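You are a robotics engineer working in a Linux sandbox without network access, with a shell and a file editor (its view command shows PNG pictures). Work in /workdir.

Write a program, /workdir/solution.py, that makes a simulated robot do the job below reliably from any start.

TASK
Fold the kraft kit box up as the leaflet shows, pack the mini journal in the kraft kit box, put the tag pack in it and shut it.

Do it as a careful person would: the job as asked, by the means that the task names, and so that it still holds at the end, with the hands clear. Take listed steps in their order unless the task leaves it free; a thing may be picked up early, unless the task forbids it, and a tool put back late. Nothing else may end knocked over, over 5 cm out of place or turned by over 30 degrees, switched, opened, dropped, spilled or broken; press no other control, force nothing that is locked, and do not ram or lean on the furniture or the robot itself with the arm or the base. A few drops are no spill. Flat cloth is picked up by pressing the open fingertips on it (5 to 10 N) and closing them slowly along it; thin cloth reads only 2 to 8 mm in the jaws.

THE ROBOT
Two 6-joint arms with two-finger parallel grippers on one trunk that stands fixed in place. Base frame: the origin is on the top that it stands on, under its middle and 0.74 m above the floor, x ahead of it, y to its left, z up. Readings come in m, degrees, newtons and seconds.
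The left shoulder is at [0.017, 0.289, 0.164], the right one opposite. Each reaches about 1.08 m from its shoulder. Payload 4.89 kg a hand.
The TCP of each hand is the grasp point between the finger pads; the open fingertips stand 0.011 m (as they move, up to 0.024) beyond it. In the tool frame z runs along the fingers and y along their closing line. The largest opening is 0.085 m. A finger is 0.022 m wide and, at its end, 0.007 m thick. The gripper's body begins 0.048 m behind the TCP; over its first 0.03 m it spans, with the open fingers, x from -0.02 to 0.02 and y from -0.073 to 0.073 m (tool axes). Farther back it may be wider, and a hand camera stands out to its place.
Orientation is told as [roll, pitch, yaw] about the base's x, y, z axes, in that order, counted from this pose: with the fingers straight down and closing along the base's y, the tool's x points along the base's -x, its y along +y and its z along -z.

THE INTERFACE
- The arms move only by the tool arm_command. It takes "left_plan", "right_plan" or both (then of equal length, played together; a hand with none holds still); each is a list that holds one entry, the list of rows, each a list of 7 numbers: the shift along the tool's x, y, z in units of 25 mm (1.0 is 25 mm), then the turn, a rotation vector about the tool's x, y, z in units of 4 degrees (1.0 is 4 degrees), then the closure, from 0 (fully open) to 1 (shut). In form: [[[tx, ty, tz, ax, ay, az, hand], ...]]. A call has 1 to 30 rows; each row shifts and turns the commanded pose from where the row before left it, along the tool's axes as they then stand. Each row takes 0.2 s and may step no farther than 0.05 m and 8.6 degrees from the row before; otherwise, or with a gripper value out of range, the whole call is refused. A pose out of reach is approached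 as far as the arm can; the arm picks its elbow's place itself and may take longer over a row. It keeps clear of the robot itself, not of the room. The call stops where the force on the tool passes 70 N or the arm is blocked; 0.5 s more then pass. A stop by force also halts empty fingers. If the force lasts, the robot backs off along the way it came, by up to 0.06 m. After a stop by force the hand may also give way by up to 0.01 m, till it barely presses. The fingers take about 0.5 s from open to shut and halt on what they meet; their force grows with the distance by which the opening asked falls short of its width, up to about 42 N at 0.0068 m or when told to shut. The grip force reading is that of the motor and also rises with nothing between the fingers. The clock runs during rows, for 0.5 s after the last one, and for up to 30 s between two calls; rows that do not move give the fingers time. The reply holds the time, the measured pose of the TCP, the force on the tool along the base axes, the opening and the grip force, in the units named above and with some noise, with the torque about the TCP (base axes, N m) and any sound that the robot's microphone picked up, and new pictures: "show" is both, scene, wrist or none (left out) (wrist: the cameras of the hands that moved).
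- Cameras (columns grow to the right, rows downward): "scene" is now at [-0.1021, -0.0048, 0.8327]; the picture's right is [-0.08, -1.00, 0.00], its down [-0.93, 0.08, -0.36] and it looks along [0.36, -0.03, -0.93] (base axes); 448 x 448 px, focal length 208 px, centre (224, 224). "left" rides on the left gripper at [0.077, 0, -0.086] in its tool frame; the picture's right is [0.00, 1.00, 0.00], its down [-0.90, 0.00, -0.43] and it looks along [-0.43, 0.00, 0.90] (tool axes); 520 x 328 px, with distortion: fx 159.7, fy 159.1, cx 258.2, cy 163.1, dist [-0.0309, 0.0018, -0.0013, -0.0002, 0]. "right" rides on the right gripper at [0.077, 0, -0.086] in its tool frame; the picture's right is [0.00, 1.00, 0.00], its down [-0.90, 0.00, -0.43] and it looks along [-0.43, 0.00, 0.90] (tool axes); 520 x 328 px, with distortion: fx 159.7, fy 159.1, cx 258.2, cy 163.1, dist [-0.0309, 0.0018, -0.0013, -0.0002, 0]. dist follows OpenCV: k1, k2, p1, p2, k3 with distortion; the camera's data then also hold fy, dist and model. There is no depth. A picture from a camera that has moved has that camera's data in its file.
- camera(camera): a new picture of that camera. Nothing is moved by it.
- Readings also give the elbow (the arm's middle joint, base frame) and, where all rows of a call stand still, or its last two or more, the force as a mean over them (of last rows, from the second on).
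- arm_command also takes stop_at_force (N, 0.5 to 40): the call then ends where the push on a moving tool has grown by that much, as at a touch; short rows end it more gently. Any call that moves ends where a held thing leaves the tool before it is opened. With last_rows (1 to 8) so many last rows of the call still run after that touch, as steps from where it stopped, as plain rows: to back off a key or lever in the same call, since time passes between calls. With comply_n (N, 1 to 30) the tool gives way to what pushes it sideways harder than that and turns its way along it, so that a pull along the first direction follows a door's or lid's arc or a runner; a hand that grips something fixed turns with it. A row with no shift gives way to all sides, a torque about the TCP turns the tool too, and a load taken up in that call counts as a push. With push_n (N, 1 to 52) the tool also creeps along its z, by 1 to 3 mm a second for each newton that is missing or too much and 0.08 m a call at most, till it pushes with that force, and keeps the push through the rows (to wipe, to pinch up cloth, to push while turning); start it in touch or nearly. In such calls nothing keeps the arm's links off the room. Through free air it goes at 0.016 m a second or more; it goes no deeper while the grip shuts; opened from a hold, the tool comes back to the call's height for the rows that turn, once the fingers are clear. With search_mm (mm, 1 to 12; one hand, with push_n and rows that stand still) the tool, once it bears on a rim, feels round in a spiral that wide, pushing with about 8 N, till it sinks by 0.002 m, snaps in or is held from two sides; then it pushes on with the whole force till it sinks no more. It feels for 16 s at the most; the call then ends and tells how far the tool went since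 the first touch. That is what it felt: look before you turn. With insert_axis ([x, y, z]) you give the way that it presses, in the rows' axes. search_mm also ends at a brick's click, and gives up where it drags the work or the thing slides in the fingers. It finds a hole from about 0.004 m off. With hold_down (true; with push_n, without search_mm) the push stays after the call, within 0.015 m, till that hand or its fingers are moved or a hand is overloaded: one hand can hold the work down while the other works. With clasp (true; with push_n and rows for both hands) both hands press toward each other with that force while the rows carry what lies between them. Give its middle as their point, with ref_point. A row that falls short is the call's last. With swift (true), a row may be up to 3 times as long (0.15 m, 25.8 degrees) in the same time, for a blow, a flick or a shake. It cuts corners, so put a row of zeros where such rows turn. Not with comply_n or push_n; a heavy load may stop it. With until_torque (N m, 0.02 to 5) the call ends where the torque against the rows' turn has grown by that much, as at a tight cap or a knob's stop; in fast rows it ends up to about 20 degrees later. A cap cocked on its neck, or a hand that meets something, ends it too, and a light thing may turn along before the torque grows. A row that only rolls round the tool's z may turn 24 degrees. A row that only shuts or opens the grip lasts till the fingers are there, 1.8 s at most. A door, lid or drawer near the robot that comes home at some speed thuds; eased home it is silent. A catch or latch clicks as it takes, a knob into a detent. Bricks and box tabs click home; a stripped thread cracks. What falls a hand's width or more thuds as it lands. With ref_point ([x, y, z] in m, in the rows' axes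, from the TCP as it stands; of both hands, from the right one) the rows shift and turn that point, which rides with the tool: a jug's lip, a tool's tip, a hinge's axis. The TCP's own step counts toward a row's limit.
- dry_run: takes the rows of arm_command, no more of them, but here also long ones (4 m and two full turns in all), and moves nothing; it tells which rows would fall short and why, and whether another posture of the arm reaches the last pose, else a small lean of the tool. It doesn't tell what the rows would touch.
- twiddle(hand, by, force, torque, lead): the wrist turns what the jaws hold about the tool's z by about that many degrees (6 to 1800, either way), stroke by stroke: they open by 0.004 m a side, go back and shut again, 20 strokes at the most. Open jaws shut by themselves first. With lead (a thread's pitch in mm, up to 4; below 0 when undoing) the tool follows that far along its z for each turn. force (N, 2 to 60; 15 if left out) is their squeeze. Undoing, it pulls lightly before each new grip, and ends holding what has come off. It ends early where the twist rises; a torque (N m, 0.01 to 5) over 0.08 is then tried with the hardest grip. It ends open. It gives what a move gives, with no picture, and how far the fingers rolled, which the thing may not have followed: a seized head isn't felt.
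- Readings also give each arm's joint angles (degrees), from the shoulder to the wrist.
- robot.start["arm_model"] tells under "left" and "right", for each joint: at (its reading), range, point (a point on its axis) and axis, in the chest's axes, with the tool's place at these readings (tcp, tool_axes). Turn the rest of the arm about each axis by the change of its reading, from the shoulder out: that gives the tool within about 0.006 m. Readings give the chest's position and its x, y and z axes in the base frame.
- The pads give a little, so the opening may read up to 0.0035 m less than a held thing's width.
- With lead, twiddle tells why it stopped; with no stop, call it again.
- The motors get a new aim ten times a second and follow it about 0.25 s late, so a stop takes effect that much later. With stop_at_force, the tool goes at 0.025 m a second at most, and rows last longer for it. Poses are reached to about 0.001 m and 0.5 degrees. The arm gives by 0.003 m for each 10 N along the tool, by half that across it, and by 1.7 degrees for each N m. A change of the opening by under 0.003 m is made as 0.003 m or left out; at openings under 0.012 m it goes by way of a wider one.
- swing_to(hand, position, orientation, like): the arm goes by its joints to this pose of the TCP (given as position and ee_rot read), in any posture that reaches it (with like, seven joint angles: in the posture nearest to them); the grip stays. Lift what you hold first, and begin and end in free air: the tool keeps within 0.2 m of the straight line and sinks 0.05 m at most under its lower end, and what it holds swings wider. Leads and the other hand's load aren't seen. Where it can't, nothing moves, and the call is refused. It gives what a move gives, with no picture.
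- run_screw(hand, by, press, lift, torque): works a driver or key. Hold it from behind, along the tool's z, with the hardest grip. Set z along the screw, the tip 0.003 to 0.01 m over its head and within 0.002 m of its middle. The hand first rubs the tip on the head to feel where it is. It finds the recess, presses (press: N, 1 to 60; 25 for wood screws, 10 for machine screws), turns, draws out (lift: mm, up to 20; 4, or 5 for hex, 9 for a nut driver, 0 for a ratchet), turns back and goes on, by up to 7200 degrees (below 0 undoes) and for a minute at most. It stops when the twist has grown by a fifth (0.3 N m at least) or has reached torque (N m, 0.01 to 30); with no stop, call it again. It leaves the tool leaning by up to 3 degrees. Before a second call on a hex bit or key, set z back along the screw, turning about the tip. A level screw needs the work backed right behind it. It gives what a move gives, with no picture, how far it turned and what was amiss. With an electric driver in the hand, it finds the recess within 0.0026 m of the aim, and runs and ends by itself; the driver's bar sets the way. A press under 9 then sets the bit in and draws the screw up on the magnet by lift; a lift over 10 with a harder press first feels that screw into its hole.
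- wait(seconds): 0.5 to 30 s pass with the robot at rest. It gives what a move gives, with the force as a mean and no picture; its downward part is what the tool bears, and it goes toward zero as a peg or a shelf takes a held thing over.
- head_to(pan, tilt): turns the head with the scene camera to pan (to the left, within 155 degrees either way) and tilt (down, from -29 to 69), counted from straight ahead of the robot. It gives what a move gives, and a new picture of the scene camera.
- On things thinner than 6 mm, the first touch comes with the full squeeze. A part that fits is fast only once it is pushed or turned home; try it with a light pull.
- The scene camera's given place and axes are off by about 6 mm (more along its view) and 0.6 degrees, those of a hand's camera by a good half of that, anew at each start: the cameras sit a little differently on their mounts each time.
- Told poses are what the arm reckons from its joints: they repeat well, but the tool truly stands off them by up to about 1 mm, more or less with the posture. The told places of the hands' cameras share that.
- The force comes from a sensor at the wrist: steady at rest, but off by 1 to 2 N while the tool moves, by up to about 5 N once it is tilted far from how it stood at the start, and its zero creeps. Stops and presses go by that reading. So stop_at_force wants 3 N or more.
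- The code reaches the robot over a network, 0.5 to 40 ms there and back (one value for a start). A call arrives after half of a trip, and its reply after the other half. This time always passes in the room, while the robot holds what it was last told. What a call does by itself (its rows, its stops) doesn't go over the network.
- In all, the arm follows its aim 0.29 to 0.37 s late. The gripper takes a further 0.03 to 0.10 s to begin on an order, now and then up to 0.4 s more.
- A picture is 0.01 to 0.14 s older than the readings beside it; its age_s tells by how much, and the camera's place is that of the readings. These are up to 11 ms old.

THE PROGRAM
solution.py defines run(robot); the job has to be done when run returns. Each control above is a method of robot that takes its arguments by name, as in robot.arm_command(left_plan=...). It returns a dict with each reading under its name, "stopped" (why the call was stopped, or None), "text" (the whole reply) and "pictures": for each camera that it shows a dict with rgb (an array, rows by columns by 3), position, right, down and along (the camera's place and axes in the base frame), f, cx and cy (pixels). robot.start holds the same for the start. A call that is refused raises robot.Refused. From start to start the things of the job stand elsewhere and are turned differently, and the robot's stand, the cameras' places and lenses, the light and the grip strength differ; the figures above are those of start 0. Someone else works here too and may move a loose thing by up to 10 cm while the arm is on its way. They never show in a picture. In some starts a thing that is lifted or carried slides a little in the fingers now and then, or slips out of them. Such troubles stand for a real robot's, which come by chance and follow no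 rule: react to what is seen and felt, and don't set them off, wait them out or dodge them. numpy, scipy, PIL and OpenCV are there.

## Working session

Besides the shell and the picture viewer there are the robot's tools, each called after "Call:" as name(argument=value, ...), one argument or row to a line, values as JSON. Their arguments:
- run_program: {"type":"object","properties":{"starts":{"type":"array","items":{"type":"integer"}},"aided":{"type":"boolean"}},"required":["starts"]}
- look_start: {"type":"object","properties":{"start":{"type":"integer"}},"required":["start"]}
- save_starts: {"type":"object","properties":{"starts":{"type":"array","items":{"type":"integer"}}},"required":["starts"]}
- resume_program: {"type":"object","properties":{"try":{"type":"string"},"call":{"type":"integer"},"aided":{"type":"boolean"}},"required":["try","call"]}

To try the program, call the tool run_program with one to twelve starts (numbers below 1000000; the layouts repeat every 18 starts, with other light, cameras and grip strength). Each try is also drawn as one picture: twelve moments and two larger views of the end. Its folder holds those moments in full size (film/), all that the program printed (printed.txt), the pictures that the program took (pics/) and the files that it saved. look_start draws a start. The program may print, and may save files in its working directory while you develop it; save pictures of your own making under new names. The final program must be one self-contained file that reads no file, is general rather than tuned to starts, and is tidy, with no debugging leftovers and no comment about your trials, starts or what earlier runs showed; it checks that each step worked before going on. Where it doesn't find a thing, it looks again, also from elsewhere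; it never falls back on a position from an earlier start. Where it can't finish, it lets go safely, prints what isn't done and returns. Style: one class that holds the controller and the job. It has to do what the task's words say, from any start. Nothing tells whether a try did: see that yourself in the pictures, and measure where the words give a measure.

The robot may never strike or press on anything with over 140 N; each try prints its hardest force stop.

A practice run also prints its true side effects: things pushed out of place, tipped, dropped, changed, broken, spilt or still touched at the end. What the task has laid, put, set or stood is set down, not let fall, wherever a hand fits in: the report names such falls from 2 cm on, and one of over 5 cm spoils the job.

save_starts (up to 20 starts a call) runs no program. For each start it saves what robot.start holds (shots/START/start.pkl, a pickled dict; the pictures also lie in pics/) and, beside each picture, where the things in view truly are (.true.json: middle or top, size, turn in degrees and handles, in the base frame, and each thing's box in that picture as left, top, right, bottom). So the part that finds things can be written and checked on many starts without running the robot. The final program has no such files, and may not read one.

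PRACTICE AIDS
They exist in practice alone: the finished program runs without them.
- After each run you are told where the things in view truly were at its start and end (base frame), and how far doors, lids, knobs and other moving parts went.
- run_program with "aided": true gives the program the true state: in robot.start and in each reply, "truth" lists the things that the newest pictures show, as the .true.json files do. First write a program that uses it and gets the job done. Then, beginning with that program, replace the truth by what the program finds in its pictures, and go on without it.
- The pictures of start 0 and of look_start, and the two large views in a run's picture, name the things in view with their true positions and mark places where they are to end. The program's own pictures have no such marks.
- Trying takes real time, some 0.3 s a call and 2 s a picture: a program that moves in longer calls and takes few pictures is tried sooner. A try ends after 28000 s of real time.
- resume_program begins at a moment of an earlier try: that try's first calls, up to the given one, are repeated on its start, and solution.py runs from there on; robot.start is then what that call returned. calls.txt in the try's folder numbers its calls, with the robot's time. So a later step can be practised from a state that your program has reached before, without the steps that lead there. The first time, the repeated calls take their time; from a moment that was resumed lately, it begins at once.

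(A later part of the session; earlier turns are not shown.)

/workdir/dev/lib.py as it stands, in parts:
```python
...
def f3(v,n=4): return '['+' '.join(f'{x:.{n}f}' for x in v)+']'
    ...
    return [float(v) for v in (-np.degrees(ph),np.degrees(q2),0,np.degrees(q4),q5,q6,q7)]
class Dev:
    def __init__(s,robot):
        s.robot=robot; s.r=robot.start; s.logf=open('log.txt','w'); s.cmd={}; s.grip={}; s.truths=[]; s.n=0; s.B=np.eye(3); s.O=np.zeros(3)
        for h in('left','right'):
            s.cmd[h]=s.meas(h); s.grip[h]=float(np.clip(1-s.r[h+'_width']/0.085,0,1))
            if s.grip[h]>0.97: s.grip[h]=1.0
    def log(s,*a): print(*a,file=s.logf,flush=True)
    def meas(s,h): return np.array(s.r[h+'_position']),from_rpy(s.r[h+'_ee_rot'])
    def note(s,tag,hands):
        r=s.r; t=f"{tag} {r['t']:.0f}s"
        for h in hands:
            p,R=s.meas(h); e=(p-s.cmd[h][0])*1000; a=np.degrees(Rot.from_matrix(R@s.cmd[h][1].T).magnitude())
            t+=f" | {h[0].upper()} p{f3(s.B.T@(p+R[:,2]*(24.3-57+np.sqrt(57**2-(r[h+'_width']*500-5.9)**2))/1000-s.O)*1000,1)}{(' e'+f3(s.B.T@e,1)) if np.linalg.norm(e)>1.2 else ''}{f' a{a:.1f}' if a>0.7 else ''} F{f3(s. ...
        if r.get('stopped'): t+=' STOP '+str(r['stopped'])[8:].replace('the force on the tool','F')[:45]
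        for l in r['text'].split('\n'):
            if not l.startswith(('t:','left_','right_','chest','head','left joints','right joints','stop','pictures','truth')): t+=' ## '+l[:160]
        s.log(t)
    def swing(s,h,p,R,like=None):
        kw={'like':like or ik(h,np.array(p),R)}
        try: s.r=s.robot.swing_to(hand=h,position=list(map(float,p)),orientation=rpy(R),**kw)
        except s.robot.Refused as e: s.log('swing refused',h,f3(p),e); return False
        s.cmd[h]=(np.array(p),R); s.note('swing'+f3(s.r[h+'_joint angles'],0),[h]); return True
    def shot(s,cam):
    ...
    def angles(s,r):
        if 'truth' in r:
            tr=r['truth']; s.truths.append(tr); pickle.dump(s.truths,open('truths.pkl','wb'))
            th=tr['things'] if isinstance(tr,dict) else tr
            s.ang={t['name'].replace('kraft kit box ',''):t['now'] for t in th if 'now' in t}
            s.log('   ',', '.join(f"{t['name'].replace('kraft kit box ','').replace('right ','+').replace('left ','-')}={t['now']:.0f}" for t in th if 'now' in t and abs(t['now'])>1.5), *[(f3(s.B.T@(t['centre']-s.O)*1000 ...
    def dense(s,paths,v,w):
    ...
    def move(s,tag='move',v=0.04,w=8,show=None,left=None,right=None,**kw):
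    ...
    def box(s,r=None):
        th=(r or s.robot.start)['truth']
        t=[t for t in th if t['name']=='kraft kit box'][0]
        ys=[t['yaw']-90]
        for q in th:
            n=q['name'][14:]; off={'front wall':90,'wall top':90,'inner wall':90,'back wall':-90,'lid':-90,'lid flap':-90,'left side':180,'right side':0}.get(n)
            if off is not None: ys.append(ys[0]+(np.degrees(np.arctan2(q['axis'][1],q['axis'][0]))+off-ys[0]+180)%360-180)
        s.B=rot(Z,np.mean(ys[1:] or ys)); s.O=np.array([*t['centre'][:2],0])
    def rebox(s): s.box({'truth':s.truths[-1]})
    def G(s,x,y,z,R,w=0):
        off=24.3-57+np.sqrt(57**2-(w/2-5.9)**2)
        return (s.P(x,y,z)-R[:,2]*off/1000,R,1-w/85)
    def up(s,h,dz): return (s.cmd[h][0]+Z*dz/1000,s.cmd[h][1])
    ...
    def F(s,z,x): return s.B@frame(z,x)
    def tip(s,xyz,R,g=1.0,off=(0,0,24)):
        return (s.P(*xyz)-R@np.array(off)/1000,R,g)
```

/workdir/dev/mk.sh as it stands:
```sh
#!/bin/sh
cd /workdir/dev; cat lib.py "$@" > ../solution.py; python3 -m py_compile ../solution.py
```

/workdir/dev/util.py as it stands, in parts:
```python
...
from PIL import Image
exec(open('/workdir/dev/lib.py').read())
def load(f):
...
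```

View /workdir/runs/011_start7/film.png

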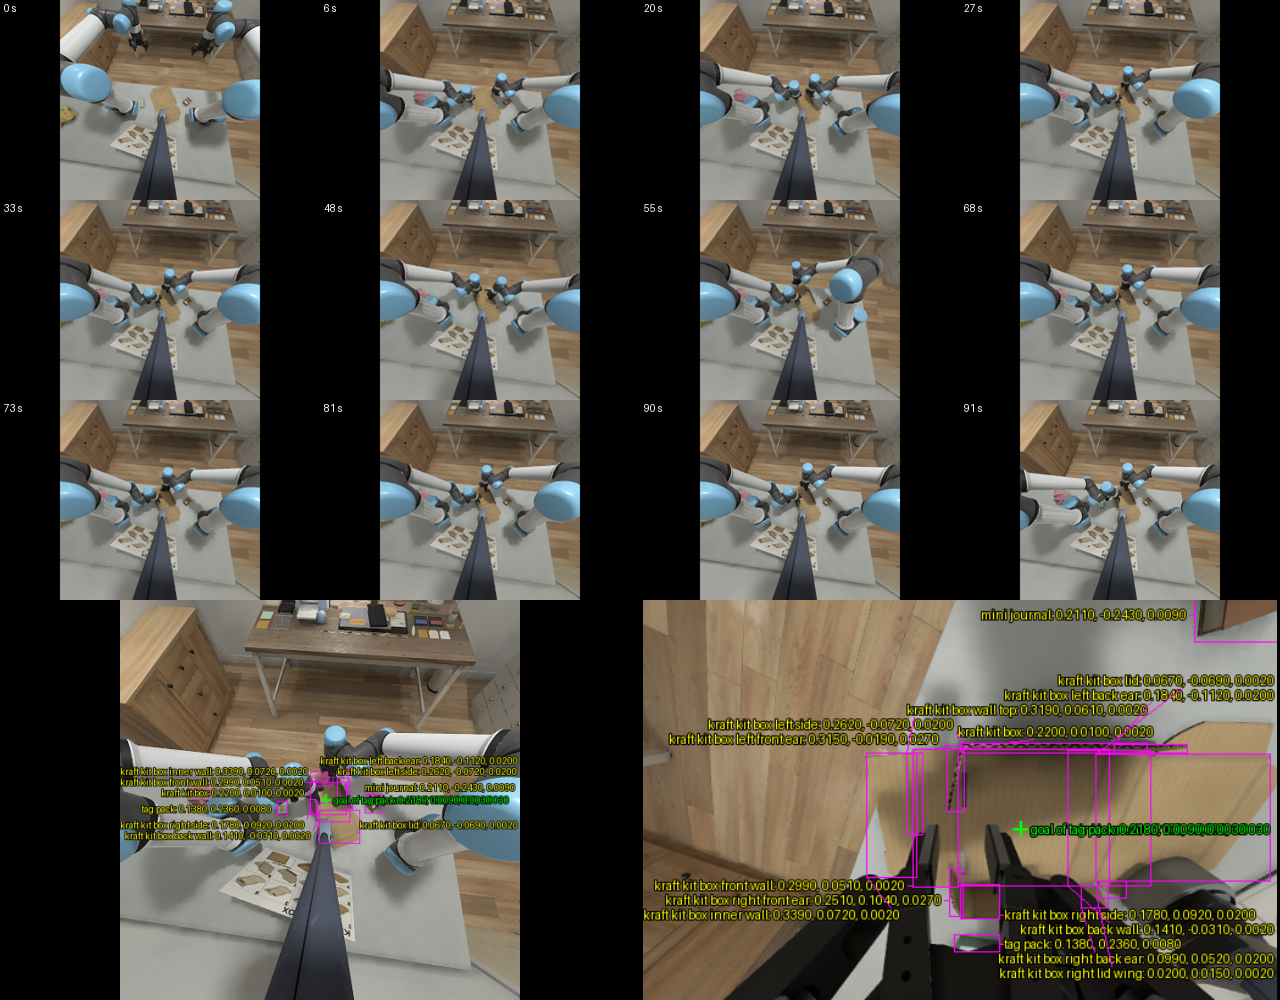

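```bash
cd /workdir/dev; cat > st2.py <<'EOF'
c_=lambda a:np.cos(np.radians(a)); s_=lambda a:np.sin(np.radians(a))
SY={'left':1,'right':-1}; OTHER={'left':'right','right':'left'}
def RV(d,h,lean=0): return d.F([0,-SY[h]*s_(lean),-c_(lean)],[0,SY[h],0])
def RN(d,n,lean=0,flip=1): return d.F([-n[0]*s_(lean),-n[1]*s_(lean),-c_(lean)],[flip*n[0],flip*n[1],0])
def sides(d,top=(66,22),hold=4):
    RL=RV(d,'left'); RR=RV(d,'right')
    d.swing('left',*d.tip((0,145,60),RL)[:2]); d.swing('right',*d.tip((0,-145,60),RR)[:2])
    def both(tag,pts,**kw):
        d.move(tag,left=[d.G(0,y+11,z,RL) for y,z in pts],right=[d.G(0,-y-11,z,RR) for y,z in pts],**kw)
    both('.down',[(134,24)]*3+[(134,4),(134,0),(128,0)])
    both('.lift',[(117,0),(117,0),(116,6),(114.5,11),(113,17),(112,22),(112,22)],v=0.003)
    both('.off',[(124,15),(132,10),(132,2)],v=0.008)
    both('.on',[(124,2),(119,13),(111,24),(100,25),(88,25),top],v=0.006)
    d.robot.wait(seconds=hold)
    both('sides',[(88,28),(100,30),(105,60)],v=0.02,show='wrist'); d.rebox()
def hold(d,h,x,y,depth=8,other=None):
    R=RV(d,h,15); o=OTHER[h]
    path={h:[d.G(x,y,70,R),d.G(x,y,12,R),d.G(x,y,6-depth,R)]}
    if other: path[o]=other
    d.move('.hold',v=0.025,**path)
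def ear(d,h,sx,top=140,wait=4):
    sy=SY[h]
    def pt(a,r=33,z=None):
        b=min(a,80); lean=np.interp(a,[0,70,110],[8,8,0]); z=z or np.interp(a,[0,70,110],[12,16,26])
        m=np.array([s_(b),c_(b)]); R=RN(d,(m[0]*sx,m[1]*sy),lean)
        n=np.array([s_(a),c_(a)]); p=np.array([65.7+r*c_(a),90-r*s_(a)])+n*(1.5+11*abs(c_(a-b))+10*abs(s_(a-b)))
        return d.G(p[0]*sx,p[1]*sy,z,R)
    R=pt(0)[1]
    hold(d,OTHER[h],-25*sx,-50*sy,5,[d.G(97*sx,115*sy,70,R),d.G(97*sx,115*sy,40,R),d.G(97*sx,112*sy,12,R)])
    d.move('ear',**{h:[pt(a) for a in (0,20,45,45)]},v=0.012,show='wrist')
    d.move('.ear',**{h:[pt(a) for a in (60,80,90,110,125,top,top,top)]},v=0.012,show='wrist')
    d.robot.wait(seconds=wait)
    d.move('.off',**{h:[pt(a) for a in (120,100,80,60)]+[pt(60,z=70),d.G(60*sx,110*sy,70,R)]},v=0.025,show='wrist')
    d.move('.rel',**{OTHER[h]:[d.up(OTHER[h],70)]})
def front(d,k):
    h='right'; R=d.F([0,0,-1],[1,0,0]); T=lambda x,z,y=0:d.G(x+11,y,z,R)
    hold(d,'left',-15,50,9,[T(166,70),T(166,8),T(166,0)])
    d.move('in',right=[T(156,0),T(149,0),T(149,0),T(149,0)],v=0.003)
    d.move('arc',right=[T(69+x,z) for x,z in ((79,8),(76,20),(70,33),(62,42),(62,42))],v=0.005,show='wrist')
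    d.move('arc',right=[T(69+x,z,-20) for x,z in ((45,42),(45,42))],v=0.008,show='wrist')
    d.move('arc',right=[T(69+x,z,-45) for x,z in ((20,36),(3,34),(3,34))],v=0.01,show='wrist')
    for x,z in ((66,58),(52,54),(40,44),(36,36))[:3+(k%2)]:
        d.move('over',right=[T(x,z,-45)]*3,v=0.008,show='wrist')
    d.robot.wait(seconds=3)
    d.move('off',right=[T(50,60,-45),T(90,85,-45),T(110,85,-45)],v=0.02,show='wrist')
def roll(d,k):
    R=RV(d,'right'); y=-45
    T=lambda a,b,z:d.G((a+b)/2,y,z,R,b-a)
    d.move('.go',right=[T(110,165,85),T(110,165,62)])
    d.move('roll',right=[T(75,130,62),T(58,113,52),T(50,105,42),T(50,105,42)],v=0.008,show='wrist')
    d.move('roll',right=[T(49,100,34),T(49,100,34)],v=0.008,show='wrist')
    d.move('roll',right=[T(43,71,32)]*3,v=0.004,show='wrist')
    d.move('roll',right=[T(49,71,21)]*3,v=0.004,show='wrist')
    d.move('roll',right=[T(57,70,17),T(62,69,17),T(62,69,17),T(62,69,17)],v=0.004,show='wrist')
    d.move('roll',right=[T(65.7,65.7,17)]*3,v=0.004,show='wrist')
    d.move('rel',right=[T(50,81,17)]*3+[T(50,81,70)],show='both')
    d.move('.rel',left=[d.up('left',70)])
EOF
cat > e7.py <<'EOF'
def run(robot):
    d=Dev(robot); d.box(); k=[182.4,188.2,177.8,219.6].index(robot.start['pictures']['scene']['f'])
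    sides(d,top=(66,22) if k<2 else (62,18))
    ear(d,'right',1); ear(d,'left',1); d.rebox()
    front(d,k); roll(d,k)
EOF
python3 - <<'EOF'
s=open('/workdir/dev/lib.py').read()
s=s.replace("        s.log(t)\n","        if tag[0]!='.' or 'STOP' in t or '##' in t: s.log(t)\n")
s=s.replace("s.note('swing'+","s.note('.swing'+")
s=s.replace("""s.log('   ',', '.join(f"{t['name'].replace('kraft kit box ','').replace('right ','+').replace('left ','-')}={t['now']:.0f}" for t in th if 'now' in t and abs(t['now'])>1.5), *[(f3(s.B.T@(t['centre']-s.O)*1000,0),t['yaw'],t['tilt']) for t in th if t['name']=='kraft kit box'])""",
"""s.log('   ',' '.join(f"{b}={s.ang[a]:.0f}" for a,b in SHORT.items() if abs(s.ang.get(a,0))>1.5), *[f"@{f3((s.B.T@(t['centre']-s.O)*1000),0)} {t['yaw']:.0f} t{t['tilt']}" for t in th if t['name']=='kraft kit box'])""")
s=s.replace("class Dev:","SHORT={'right side':'S+','left side':'S-','right front ear':'E+','left front ear':'E-','front wall':'F','wall top':'T','inner wall':'I','right back ear':'e+','left back ear':'e-','back wall':'B','lid':'L','right lid wing':'W+','left lid wing':'W-','lid flap':'P'}\nclass Dev:")
open('/workdir/dev/lib.py','w').write(s)
EOF
./mk.sh st2.py e7.py
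```

```text
(no output)
```

Call:
run_program(
  starts=[7,61],
  aided=true,
)

```text
start 7: the program ran to its end; ended at 97 s after 39 calls; force stops 0; side effects: none; picture: runs/012_start7/film.png
truly, at the start (base frame, m): kraft kit box middle [0.22, 0.011, 0.002], turned 118.0 degrees; mini journal middle [0.211, -0.243, 0.009], turned 47.0 degrees; kraft kit box inside top [0.218, 0.01, 0.003], turned 118.0 degrees; tag pack middle [0.138, 0.236, 0.008], turned 101.0 degrees; kraft kit box inner wall middle [0.338, 0.073, 0.002], turned to 0.0 degrees (shut 90.0, open 0.0); kraft kit box left front ear middle [0.349, -0.041, 0.002], turned to 0.0 degrees (shut 90.0, open 0.0); kraft kit box wall top middle [0.319, 0.063, 0.002], turned to -0.0 degrees (shut 90.0, open 0.0); kraft kit box right front ear middle [0.25, 0.147, 0.002], turned to 0.0 degrees (shut 90.0, open 0.0); kraft kit box left side middle [0.269, -0.083, 0.002], turned to 0.0 degrees (shut 90.0, open 0.0); kraft kit box front wall middle [0.298, 0.052, 0.002], turned to -0.0 degrees (shut 90.0, open 0.0)
truly, at the end (base frame, m): kraft kit box middle [0.22, 0.009, 0.002], turned 117.0 degrees; mini journal middle [0.211, -0.243, 0.009], turned 47.0 degrees; kraft kit box inside top [0.218, 0.009, 0.003], turned 117.0 degrees; tag pack middle [0.138, 0.236, 0.008], turned 101.0 degrees; kraft kit box left front ear middle [0.315, -0.02, 0.027], turned to 77.0 degrees (shut 90.0, open 0.0); kraft kit box right side middle [0.178, 0.091, 0.02], turned to 73.1 degrees (shut 90.0, open 0.0); kraft kit box front wall middle [0.299, 0.05, 0.002], turned to -0.0 degrees (shut 90.0, open 0.0); kraft kit box right back ear middle [0.1, 0.051, 0.02], turned to -0.3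 degrees (shut 90.0, open 0.0); kraft kit box right front ear middle [0.252, 0.104, 0.027], turned to 77.3 degrees (shut 90.0, open 0.0); kraft kit box left side middle [0.262, -0.073, 0.02], turned to 73.7 degrees (shut 90.0, open 0.0); kraft kit box wall top middle [0.319, 0.06, 0.002], turned to 2.3 degrees (shut 90.0, open 0.0); kraft kit box inner wall middle [0.339, 0.07, 0.002], turned to -1.4 degrees (shut 90.0, open 0.0); kraft kit box back wall middle [0.141, -0.031, 0.002], turned to 0.1 degrees (shut 90.0, open 0.0); kraft kit box left back ear middle [0.184, -0.113, 0.02], turned to -1.2 degrees (shut 90.0, open 0.0); kraft kit box right lid wing middle [0.02, 0.016, 0.002], turned to -0.0 degrees (shut 90.0, open 0.0); kraft kit box lid middle [0.067, -0.069, 0.002], turned to -0.1 degrees (shut 90.0, open 0.0)
truly, parts that move: kraft kit box inner wall turns from 90 (shut) to 0 (open) degrees: 0 at the start, -1.4 to 0 on the way, -1.4 at the end; kraft kit box left front ear turns from 90 (shut) to 0 (open) degrees: 0 at the start, -1.3 to 134.1 on the way, 77 at the end; kraft kit box wall top turns from 90 (shut) to 0 (open) degrees: -0 at the start, -0 to 2.3 on the way, 2.3 at the end; kraft kit box right front ear turns from 90 (shut) to 0 (open) degrees: 0 at the start, -0.3 to 134.3 on the way, 77.3 at the end; kraft kit box left side turns from 90 (shut) to 0 (open) degrees: 0 at the start, 0 to 135.3 on the way, 73.7 at the end; kraft kit box front wall turns from 90 (shut) to 0 (open) degrees: -0 at the start, -0 to 0.4 on the way, -0 at the end; kraft kit box right side turns from 90 (shut) to 0 (open) degrees: 0 at the start, 0 to 134.4 on the way, 73.1 at the end; kraft kit box right back ear turns from 90 (shut) to 0 (open) degrees: 0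 at the start, -0.3 to 0 on the way, -0.3 at the end

start 61: the program ran to its end; ended at 101 s after 40 calls; force stops 0; side effects: none; picture: runs/012_start61/film.png
truly, at the start (base frame, m): kraft kit box middle [0.22, 0.011, 0.002], turned 118.0 degrees; mini journal middle [0.211, -0.243, 0.009], turned 47.0 degrees; kraft kit box inside top [0.218, 0.01, 0.003], turned 118.0 degrees; tag pack middle [0.138, 0.236, 0.008], turned 101.0 degrees; kraft kit box left front ear middle [0.349, -0.041, 0.002], turned to 0.0 degrees (shut 90.0, open 0.0); kraft kit box left side middle [0.269, -0.083, 0.002], turned to 0.0 degrees (shut 90.0, open 0.0); kraft kit box inner wall middle [0.338, 0.073, 0.002], turned to 0.0 degrees (shut 90.0, open 0.0); kraft kit box wall top middle [0.319, 0.063, 0.002], turned to -0.0 degrees (shut 90.0, open 0.0); kraft kit box front wall middle [0.298, 0.052, 0.002], turned to -0.0 degrees (shut 90.0, open 0.0); kraft kit box right front ear middle [0.25, 0.147, 0.002], turned to 0.0 degrees (shut 90.0, open 0.0); kraft kit box left back ear middle [0.191, -0.124, 0.002], turned to 0.0 degrees (shut 90.0, open 0.0)
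truly, at the end (base frame, m): kraft kit box middle [0.22, 0.009, 0.002], turned 117.0 degrees; mini journal middle [0.211, -0.243, 0.009], turned 47.0 degrees; kraft kit box inside top [0.218, 0.008, 0.003], turned 117.0 degrees; tag pack middle [0.138, 0.236, 0.008], turned 101.0 degrees; kraft kit box left front ear middle [0.314, -0.019, 0.026], turned to 78.1 degrees (shut 90.0, open 0.0); kraft kit box right side middle [0.178, 0.09, 0.021], turned to 76.7 degrees (shut 90.0, open 0.0); kraft kit box front wall middle [0.299, 0.05, 0.002], turned to 0.3 degrees (shut 90.0, open 0.0); kraft kit box right back ear middle [0.1, 0.051, 0.02], turned to -2.5 degrees (shut 90.0, open 0.0); kraft kit box right front ear middle [0.251, 0.102, 0.026], turned to 79.2 degrees (shut 90.0, open 0.0); kraft kit box left side middle [0.261, -0.072, 0.021], turned to 76.5 degrees (shut 90.0, open 0.0); kraft kit box wall top middle [0.319, 0.06, 0.002], turned to 0.7 degrees (shut 90.0, open 0.0); kraft kit box inner wall middle [0.339, 0.071, 0.002], turned to -1.1 degrees (shut 90.0, open 0.0); kraft kit box back wall middle [0.141, -0.031, 0.002], turned to 0.1 degrees (shut 90.0, open 0.0); kraft kit box left back ear middle [0.183, -0.112, 0.02], turned to -0.1 degrees (shut 90.0, open 0.0); kraft kit box right lid wing middle [0.02, 0.015, 0.002], turned to 0.0 degrees (shut 90.0, open 0.0); kraft kit box lid middle [0.067, -0.069, 0.002], turned to -0.1 degrees (shut 90.0, open 0.0)
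truly, parts that move: kraft kit box left front ear turns from 90 (shut) to 0 (open) degrees: 0 at the start, -14.6 to 135.8 on the way, 78.1 at the end; kraft kit box left side turns from 90 (shut) to 0 (open) degrees: 0 at the start, 0 to 143.1 on the way, 76.5 at the end; kraft kit box inner wall turns from 90 (shut) to 0 (open) degrees: 0 at the start, -1.1 to 0 on the way, -1.1 at the end; kraft kit box wall top turns from 90 (shut) to 0 (open) degrees: -0 at the start, -0 to 0.7 on the way, 0.7 at the end; kraft kit box front wall turns from 90 (shut) to 0 (open) degrees: -0 at the start, -0 to 0.3 on the way, 0.3 at the end; kraft kit box right front ear turns from 90 (shut) to 0 (open) degrees: 0 at the start, -16 to 137.5 on the way, 79.2 at the end; kraft kit box left back ear turns from 90 (shut) to 0 (open) degrees: 0 at the start, -15 to 0 on the way, -0.1 at the end; kraft kit box right side turns from 90 (shut) to 0 (open) degrees: 0 at the start, 0 to 143.6 on the way, 76.7 at the end
```

```bash
cd /workdir; cat runs/012_start7/log.txt | cut -c1-200 | head -26; echo; sed -n 2,16p runs/012_start61/log.txt | cut -c1-200
```

```text
sides 22s | L p[-0.1 116.4 59.8] F[-0.1 -0.6 -0.8] | R p[-0.0 -116.4 60.1] F[-0.1 -0.4 -0.2]
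    S+=77 S-=78 @[-0 -1 2] 117 t0
ear 27s | R p[97.8 -75.3 14.2] F[0.4 -0.7 -0.2]
    S+=77 S-=81 E-=43 @[0 0 2] 117 t0
    S+=77 S-=75 E-=134 @[0 0 2] 117 t0
    S+=77 S-=74 E-=77 @[0 0 2] 117 t0
ear 45s | L p[97.3 75.4 14.5] F[0.9 0.7 -0.7]
    S+=81 S-=74 E+=44 E-=77 @[0 0 2] 117 t0
    S+=75 S-=74 E+=134 E-=77 @[0 0 2] 117 t0
    S+=73 S-=74 E+=77 E-=77 @[0 0 2] 117 t0
in 64s | R p[162.6 -0.7 0.7] e[2.4 -0.7 0.7] F[7.9 -0.9 -0.3]
arc 67s | R p[142.4 -0.4 41.3] F[0.0 0.0 -0.2]
    S+=73 S-=74 E+=77 E-=77 T=2 @[-0 -1 2] 117 t0
arc 68s | R p[125.2 -19.8 41.7] F[0.3 0.3 0.4]
    S+=73 S-=74 E+=77 E-=77 T=2 @[-0 -1 2] 117 t0
arc 70s | R p[83.0 -44.9 34.1] F[0.5 -0.1 0.0]
    S+=73 S-=74 E+=77 E-=83 T=2 @[-0 -1 2] 117 t0
over 72s | R p[77.0 -44.6 57.4] F[-0.3 -0.2 -0.2]
    S+=73 S-=74 E+=77 E-=77 T=2 @[-0 -1 2] 117 t0
over 74s | R p[62.9 -44.8 53.7] F[0.1 0.0 0.0]
    S+=73 S-=74 E+=77 E-=77 T=2 @[-0 -1 2] 117 t0
over 75s | R p[50.9 -45.2 43.9] F[0.2 -0.2 0.2]
    S+=73 S-=74 E+=77 E-=77 T=2 @[-0 -1 2] 117 t0
off 80s | R p[121.3 -45.1 84.1] F[-0.6 -0.3 0.1]
    S+=73 S-=74 E+=77 E-=77 T=2 @[-0 -1 2] 117 t0
roll 86s | R p[77.3 -44.9 41.9] F[-0.1 0.0 0.3] w55.6

    S+=82 S-=82 E+=-2 e+=-2 @[-1 -0 2] 117 t0
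ear 28s | R p[97.9 -75.1 14.5] F[-0.3 0.1 -0.1]
    S+=82 S-=82 E+=-2 E-=43 e+=-2 @[1 -0 2] 117 t0
    S+=82 S-=79 E+=-2 E-=136 e+=-2 @[1 -0 2] 117 t0
    S+=82 S-=77 E+=-2 E-=78 e+=-2 @[1 -0 2] 117 t0
ear 46s | L p[97.5 75.6 14.2] F[0.7 0.8 0.3]
    S+=82 S-=77 E+=43 E-=78 e+=-2 @[1 -0 2] 117 t0
    S+=78 S-=77 E+=138 E-=78 e+=-2 @[1 -0 2] 117 t0
    S+=77 S-=77 E+=79 E-=78 e+=-2 @[1 -0 2] 117 t0
in 65s | R p[162.3 -0.4 0.6] e[2.2 -0.4 0.6] F[6.1 0.0 0.5]
arc 68s | R p[142.0 0.0 42.0] F[-0.3 0.1 0.0]
    S+=77 S-=77 E+=79 E-=78 e+=-2 @[-0 -1 2] 117 t0
arc 70s | R p[125.2 -20.3 41.8] F[0.3 0.4 0.9]
    S+=77 S-=77 E+=79 E-=78 e+=-2 @[-0 -1 2] 117 t0
arc 72s | R p[83.3 -45.3 33.8] F[0.5 0.7 0.5]
```

```bash
cd /workdir/dev; cat > e8.py <<'EOF'
def run(robot):
    d=Dev(robot); d.box(); k=[182.4,188.2,177.8,219.6].index(robot.start['pictures']['scene']['f'])
    RL=RV(d,'left'); R=d.F([0,0,-1],[1,0,0]); T=lambda x,z,y=0:d.G(x+11,y,z,R)
    d.swing('left',*d.tip((-15,60,70),RL)[:2]); d.swing('right',*T(166,70)[:2])
    hold(d,'left',-15,50,9,[T(166,70),T(166,8),T(166,8)])
    if k==0: tr=[(80,0,[(79.8,3)],5),(80,0,[(79,8)],5),(80,0,[(79,8),(76,20)],5),(80,0,[(79.7,7),(78.3,16.6),(72.5,33.8)],5),(80,0,[(79,8),(76,20),(70,33)],5),(80,0,[(79,8),(76,20),(70,33),(62,42)],15)]
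    else: tr=[(82,-1,[(81,10),(79,20)],10),(78,-1,[(77,10),(75,20)],10),(75,-1,[(74,10),(72,20)],10),(80,-1,[(79,10),(77,20)],2),(80,-1,[(79.7,7),(78.3,16.6),(72.5,33.8),(60,50)],10),(80,-1,[(79.7,7),(78.3,16.6),(72.5,33.8),(60,50)],3)]
    for r,z0,path,v in tr:
        d.log('TRY',r,z0,path,v)
        d.move('.in',right=[T(166,8),T(166,z0),T(158,z0)],v=0.02)
        d.move('in',right=[T(69+r,z0)]*3,v=0.003)
        d.move('arc',right=[T(69+x,z) for x,z in path],v=v/1000,show='wrist')
        d.move('.off',right=[T(170,path[-1][1])],v=0.02,show='wrist')
EOF
./mk.sh st2.py e8.py
```

```text
(no output)
```

Call:
run_program(
  starts=[7,61],
  aided=true,
)

```text
start 7: the program ran to its end; ended at 41 s after 27 calls; force stops 1, the hardest at 70 N; side effects: kit box is still touched; picture: runs/013_start7/film.png
truly, at the start (base frame, m): kraft kit box middle [0.22, 0.011, 0.002], turned 118.0 degrees; mini journal middle [0.211, -0.243, 0.009], turned 47.0 degrees; kraft kit box inside top [0.218, 0.01, 0.003], turned 118.0 degrees; tag pack middle [0.138, 0.236, 0.008], turned 101.0 degrees; kraft kit box inner wall middle [0.338, 0.073, 0.002], turned to 0.0 degrees (shut 90.0, open 0.0); kraft kit box left front ear middle [0.349, -0.041, 0.002], turned to 0.0 degrees (shut 90.0, open 0.0); kraft kit box wall top middle [0.319, 0.063, 0.002], turned to -0.0 degrees (shut 90.0, open 0.0); kraft kit box right front ear middle [0.25, 0.147, 0.002], turned to 0.0 degrees (shut 90.0, open 0.0); kraft kit box left side middle [0.269, -0.083, 0.002], turned to 0.0 degrees (shut 90.0, open 0.0); kraft kit box front wall middle [0.298, 0.052, 0.002], turned to -0.0 degrees (shut 90.0, open 0.0)
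truly, at the end (base frame, m): kraft kit box middle [0.215, 0.01, 0.002], turned 117.0 degrees; mini journal middle [0.211, -0.243, 0.009], turned 47.0 degrees; kraft kit box inside top [0.213, 0.009, 0.003], turned 117.0 degrees; tag pack middle [0.138, 0.236, 0.008], turned 101.0 degrees; kraft kit box right side middle [0.167, 0.104, 0.002], turned to 0.4 degrees (shut 90.0, open 0.0); kraft kit box inner wall middle [0.335, 0.07, 0.002], turned to 0.0 degrees (shut 90.0, open 0.0); kraft kit box right back ear middle [0.089, 0.065, 0.002], turned to 0.5 degrees (shut 90.0, open 0.0); kraft kit box wall top middle [0.315, 0.06, 0.002], turned to 0.0 degrees (shut 90.0, open 0.0); kraft kit box back wall middle [0.136, -0.03, 0.002], turned to 0.0 degrees (shut 90.0, open 0.0); kraft kit box front wall middle [0.294, 0.049, 0.002], turned to -0.0 degrees (shut 90.0, open 0.0); kraft kit box right front ear middle [0.248, 0.145, 0.002], turned to -0.0 degrees (shut 90.0, open 0.0); kraft kit box left front ear middle [0.343, -0.045, 0.002], turned to 0.0 degrees (shut 90.0, open 0.0); kraft kit box left side middle [0.262, -0.085, 0.002], turned to 0.1 degrees (shut 90.0, open 0.0); kraft kit box lid middle [0.061, -0.068, 0.002], turned to -0.0 degrees (shut 90.0, open 0.0); kraft kit box left back ear middle [0.184, -0.124, 0.002], turned to 0.1 degrees (shut 90.0, open 0.0); kraft kit box left lid wing middle [0.102, -0.155, 0.002], turned to -0.0 degrees (shut 90.0, open 0.0)
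truly, parts that move: kraft kit box inner wall turns from 90 (shut) to 0 (open) degrees: 0 at the start, 0 to 7.8 on the way, 0 at the end; kraft kit box left front ear turns from 90 (shut) to 0 (open) degrees: 0 at the start, 0 to 0 on the way, 0 at the end; kraft kit box wall top turns from 90 (shut) to 0 (open) degrees: -0 at the start, -0 to 9.3 on the way, 0 at the end; kraft kit box right front ear turns from 90 (shut) to 0 (open) degrees: 0 at the start, 0 to 0 on the way, -0 at the end; kraft kit box left side turns from 90 (shut) to 0 (open) degrees: 0 at the start, 0 to 0.1 on the way, 0.1 at the end; kraft kit box front wall turns from 90 (shut) to 0 (open) degrees: -0 at the start, -0 to 14.9 on the way, -0 at the end; kraft kit box right side turns from 90 (shut) to 0 (open) degrees: 0 at the start, 0 to 0.4 on the way, 0.4 at the end; kraft kit box right back ear turns from 90 (shut) to 0 (open) degrees: 0 at the start, 0 to 0.5 on the way, 0.5 at the end

start 61: the program ran to its end; ended at 48 s after 27 calls; force stops 0; side effects: kit box is still touched; picture: runs/013_start61/film.png
truly, at the start (base frame, m): kraft kit box middle [0.22, 0.011, 0.002], turned 118.0 degrees; mini journal middle [0.211, -0.243, 0.009], turned 47.0 degrees; kraft kit box inside top [0.218, 0.01, 0.003], turned 118.0 degrees; tag pack middle [0.138, 0.236, 0.008], turned 101.0 degrees; kraft kit box left front ear middle [0.349, -0.041, 0.002], turned to 0.0 degrees (shut 90.0, open 0.0); kraft kit box left side middle [0.269, -0.083, 0.002], turned to 0.0 degrees (shut 90.0, open 0.0); kraft kit box inner wall middle [0.338, 0.073, 0.002], turned to 0.0 degrees (shut 90.0, open 0.0); kraft kit box wall top middle [0.319, 0.063, 0.002], turned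 to -0.0 degrees (shut 90.0, open 0.0); kraft kit box front wall middle [0.298, 0.052, 0.002], turned to -0.0 degrees (shut 90.0, open 0.0); kraft kit box right front ear middle [0.25, 0.147, 0.002], turned to 0.0 degrees (shut 90.0, open 0.0); kraft kit box left back ear middle [0.191, -0.124, 0.002], turned to 0.0 degrees (shut 90.0, open 0.0)
truly, at the end (base frame, m): kraft kit box middle [0.218, 0.009, 0.002], turned 117.0 degrees; mini journal middle [0.211, -0.243, 0.009], turned 47.0 degrees; kraft kit box inside top [0.217, 0.008, 0.003], turned 117.0 degrees; tag pack middle [0.138, 0.236, 0.008], turned 101.0 degrees; kraft kit box right side middle [0.17, 0.104, 0.002], turned to 0.3 degrees (shut 90.0, open 0.0); kraft kit box inner wall middle [0.337, 0.069, 0.013], turned to 1.2 degrees (shut 90.0, open 0.0); kraft kit box right back ear middle [0.092, 0.064, 0.002], turned to 0.4 degrees (shut 90.0, open 0.0); kraft kit box back wall middle [0.139, -0.031, 0.002], turned to 0.2 degrees (shut 90.0, open 0.0); kraft kit box wall top middle [0.317, 0.059, 0.008], turned to 1.0 degrees (shut 90.0, open 0.0); kraft kit box front wall middle [0.297, 0.049, 0.005], turned to 9.3 degrees (shut 90.0, open 0.0); kraft kit box right front ear middle [0.251, 0.144, 0.002], turned to -0.0 degrees (shut 90.0, open 0.0); kraft kit box left front ear middle [0.346, -0.045, 0.002], turned to -0.0 degrees (shut 90.0, open 0.0); kraft kit box left side middle [0.266, -0.086, 0.002], turned to 0.0 degrees (shut 90.0, open 0.0); kraft kit box lid middle [0.065, -0.069, 0.002], turned to -0.1 degrees (shut 90.0, open 0.0); kraft kit box left back ear middle [0.187, -0.125, 0.002], turned to 0.1 degrees (shut 90.0, open 0.0); kraft kit box left lid wing middle [0.106, -0.156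, 0.002], turned to -0.0 degrees (shut 90.0, open 0.0)
truly, parts that move: kraft kit box left front ear turns from 90 (shut) to 0 (open) degrees: 0 at the start, 0 to 0 on the way, -0 at the end; kraft kit box left side turns from 90 (shut) to 0 (open) degrees: 0 at the start, 0 to 0 on the way, 0 at the end; kraft kit box inner wall turns from 90 (shut) to 0 (open) degrees: 0 at the start, -0.1 to 9.6 on the way, 1.2 at the end; kraft kit box wall top turns from 90 (shut) to 0 (open) degrees: -0 at the start, -0.4 to 11.2 on the way, 1 at the end; kraft kit box front wall turns from 90 (shut) to 0 (open) degrees: -0 at the start, -0 to 28.6 on the way, 9.3 at the end; kraft kit box right front ear turns from 90 (shut) to 0 (open) degrees: 0 at the start, 0 to 0 on the way, -0 at the end; kraft kit box left back ear turns from 90 (shut) to 0 (open) degrees: 0 at the start, 0 to 0.1 on the way, 0.1 at the end; kraft kit box right side turns from 90 (shut) to 0 (open) degrees: 0 at the start, 0 to 0.3 on the way, 0.3 at the end
```

```bash
cd /workdir; cat runs/013_start7/log.txt runs/013_start61/log.txt | cut -c1-200
```

```text
.hold 8s | L p[-14.8 49.5 5.8] e[0.2 -0.5 9.0] F[-0.4 0.2 3.2] w6.0 | R p[177.6 0.1 9.5] e[0.6 0.1 1.5] F[-0.4 -0.0 -0.1] STOP in row 6 (left hand): F passed its limit at 7
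TRY 80 0 [(79.8, 3)] 5
in 11s | R p[160.9 -0.6 -0.1] F[3.9 -1.3 0.5]
arc 12s | R p[160.8 -0.6 2.5] e[0.9 -0.6 -0.5] F[3.1 -1.3 -0.4]
    F=2 @[-2 1 2] 117 t0
     @[-2 1 2] 117 t0
TRY 80 0 [(79, 8)] 5
in 16s | R p[160.5 -0.0 0.0] F[3.6 -1.3 0.1]
arc 17s | R p[159.6 -0.1 7.4] F[2.9 -1.2 -0.6]
    F=5 T=2 @[-3 1 2] 117 t0
     @[-3 1 2] 117 t0
TRY 80 0 [(79, 8), (76, 20)] 5
in 20s | R p[160.4 0.1 -0.2] F[0.9 0.1 0.0]
arc 22s | R p[156.8 -0.3 19.3] F[3.5 -2.2 -0.8]
    F=10 T=6 I=5 @[-3 1 2] 117 t0
     @[-3 1 2] 117 t0
TRY 80 0 [(79.7, 7), (78.3, 16.6), (72.5, 33.8)] 5
in 26s | R p[160.1 0.2 -0.3] F[0.2 -0.2 0.1]
arc 28s | R p[152.3 0.8 32.8] e[-0.2 0.8 -1.0] F[0.7 -0.2 -0.5]
     @[-3 1 2] 117 t0
     @[-3 1 2] 117 t0
TRY 80 0 [(79, 8), (76, 20), (70, 33)] 5
in 32s | R p[160.0 0.1 -0.1] F[1.1 -0.9 0.3]
arc 35s | R p[150.7 -0.3 32.1] F[3.5 -1.4 -1.0]
    F=15 T=9 I=8 @[-5 1 2] 117 t0
     @[-5 1 2] 117 t0
TRY 80 0 [(79, 8), (76, 20), (70, 33), (62, 42)] 15
in 39s | R p[159.6 -0.1 -0.4] F[0.2 -0.5 -0.0]
arc 40s | R p[141.6 0.2 41.4] F[0.0 -0.1 -0.4]
     @[-5 1 2] 117 t0
     @[-5 1 2] 117 t0
TRY 82 -1 [(81, 10), (79, 20)] 10
in 11s | R p[162.4 -0.5 0.0] F[2.8 -0.0 3.0]
arc 12s | R p[160.1 -0.6 19.1] e[1.0 -0.6 -0.9] F[3.4 -0.4 -1.2]
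    F=9 T=5 I=4 @[0 0 2] 118 t0
     @[0 0 2] 118 t0
TRY 78 -1 [(77, 10), (75, 20)] 10
in 17s | R p[161.7 -0.8 0.1] e[3.5 -0.7 1.1] F[10.4 -1.6 1.5]
arc 18s | R p[158.2 -1.2 20.4] e[3.0 -1.1 0.4] F[9.2 -1.7 0.3]
    F=8 T=7 I=6 @[-1 -0 2] 117 t0
     @[-1 -0 2] 117 t0
TRY 75 -1 [(74, 10), (72, 20)] 10
in 23s | R p[160.0 -1.2 0.3] e[4.7 -1.1 1.3] a0.8 F[13.4 -1.4 0.5]
arc 24s | R p[156.0 -1.2 21.5] e[3.7 -1.0 1.5] a0.8 F[11.7 -4.5 1.1]
    F=7 T=9 I=8 @[-3 -1 2] 117 t0
     @[-3 -1 2] 117 t0
TRY 80 -1 [(79, 10), (77, 20)] 2
in 28s | R p[160.2 0.1 -0.1] F[2.1 0.6 3.5]
arc 31s | R p[157.6 -0.1 20.1] F[0.4 0.0 -0.3]
     @[-3 -1 2] 117 t0
     @[-3 -1 2] 117 t0
TRY 80 -1 [(79.7, 7), (78.3, 16.6), (72.5, 33.8), (60, 50)] 10
in 35s | R p[160.7 0.3 -0.2] F[2.2 0.3 3.9]
arc 37s | R p[141.5 -0.1 51.2] e[1.4 -0.0 1.2] F[5.2 -0.0 0.9]
    F=29 T=11 I=10 @[-3 -1 2] 117 t0
    F=7 @[-3 -1 2] 117 t0
TRY 80 -1 [(79.7, 7), (78.3, 16.6), (72.5, 33.8), (60, 50)] 3
in 42s | R p[160.4 -0.3 0.2] e[0.4 -0.2 1.2] F[2.3 0.2 4.0]
arc 47s | R p[141.1 0.2 49.8] F[-0.2 0.1 -0.4]
    F=9 @[-3 -1 2] 117 t0
    F=9 @[-3 -1 2] 117 t0
```

```bash
cd /workdir/dev; python3 - <<'EOF'
s=open('st2.py').read()
s=s.replace("""    path={h:[d.G(x,y,70,R),d.G(x,y,12,R),d.G(x,y,6-depth,R)]}
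    if other: path[o]=other
    d.move('.hold',v=0.025,**path)""","""    path={h:[d.G(x,y,70,R),d.G(x,y,14,R),d.G(x,y,9,R),d.G(x,y,6,R),d.G(x,y,6-depth/2,R),d.G(x,y,6-depth,R)]}
    if other: path[o]=other+other[-1:]*3
    d.move('.hold',v=0.025,**path)""")
open('st2.py','w').write(s)
EOF
cat > e9.py <<'EOF'
def run(robot):
    d=Dev(robot); d.box(); k=[182.4,188.2,177.8,219.6].index(robot.start['pictures']['scene']['f'])
    RL=RV(d,'left'); RR=RV(d,'right'); R=d.F([0,0,-1],[1,0,0]); T=lambda x,z,y=0:d.G(x+11,y,z,R)
    if k in (0,1):
        sides(d,hold=0.5)
        def both(tag,pts,**kw):
            d.move(tag,left=[d.G(0,y+11,z,RL) for y,z in pts],right=[d.G(0,-y-11,z,RR) for y,z in pts],**kw)
        for t in (0.5,5,25):
            z=7 if k==0 else 13
            both('.on',[(105,30),(88,28),(66,24),(52,20),(48,z),(48,z)],v=0.008,show='wrist')
            d.robot.wait(seconds=t)
            both('off',[(60,30),(100,34),(105,60)],v=0.02,show='wrist')
        d.robot.wait(seconds=30); both('off',[(105,60)],v=0.02,show='wrist')
    else:
        d.swing('left',*d.tip((-15,60,70),RL)[:2]); d.swing('right',*T(166,70)[:2])
        hold(d,'left',-15,50,11,[T(166,70),T(166,8),T(166,8)])
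        for path,t in (([(79.7,7),(78.3,16.6),(72.5,33.8)],4),([(79.7,7),(78.3,16.6),(72.5,33.8),(67,42)],2),([(79.7,7),(78.3,16.6),(72.5,33.8),(60,48),(40,48),(20,40),(3,34)],2)):
            d.move('.in',right=[T(166,8),T(166,-0.7),T(158,-0.7)],v=0.02)
            d.move('in',right=[T(69+80,-.7)]*3,v=0.003)
            d.move('arc',right=[T(69+x,z) for x,z in path],v=0.01,show='wrist')
            d.robot.wait(seconds=t)
            d.move('arc',right=[d.cmd['right']],v=0.01,show='wrist')
            d.move('.off',right=[T(170,path[-1][1])],v=0.02,show='wrist')
EOF
./mk.sh st2.py e9.py
```

```text
(no output)
```

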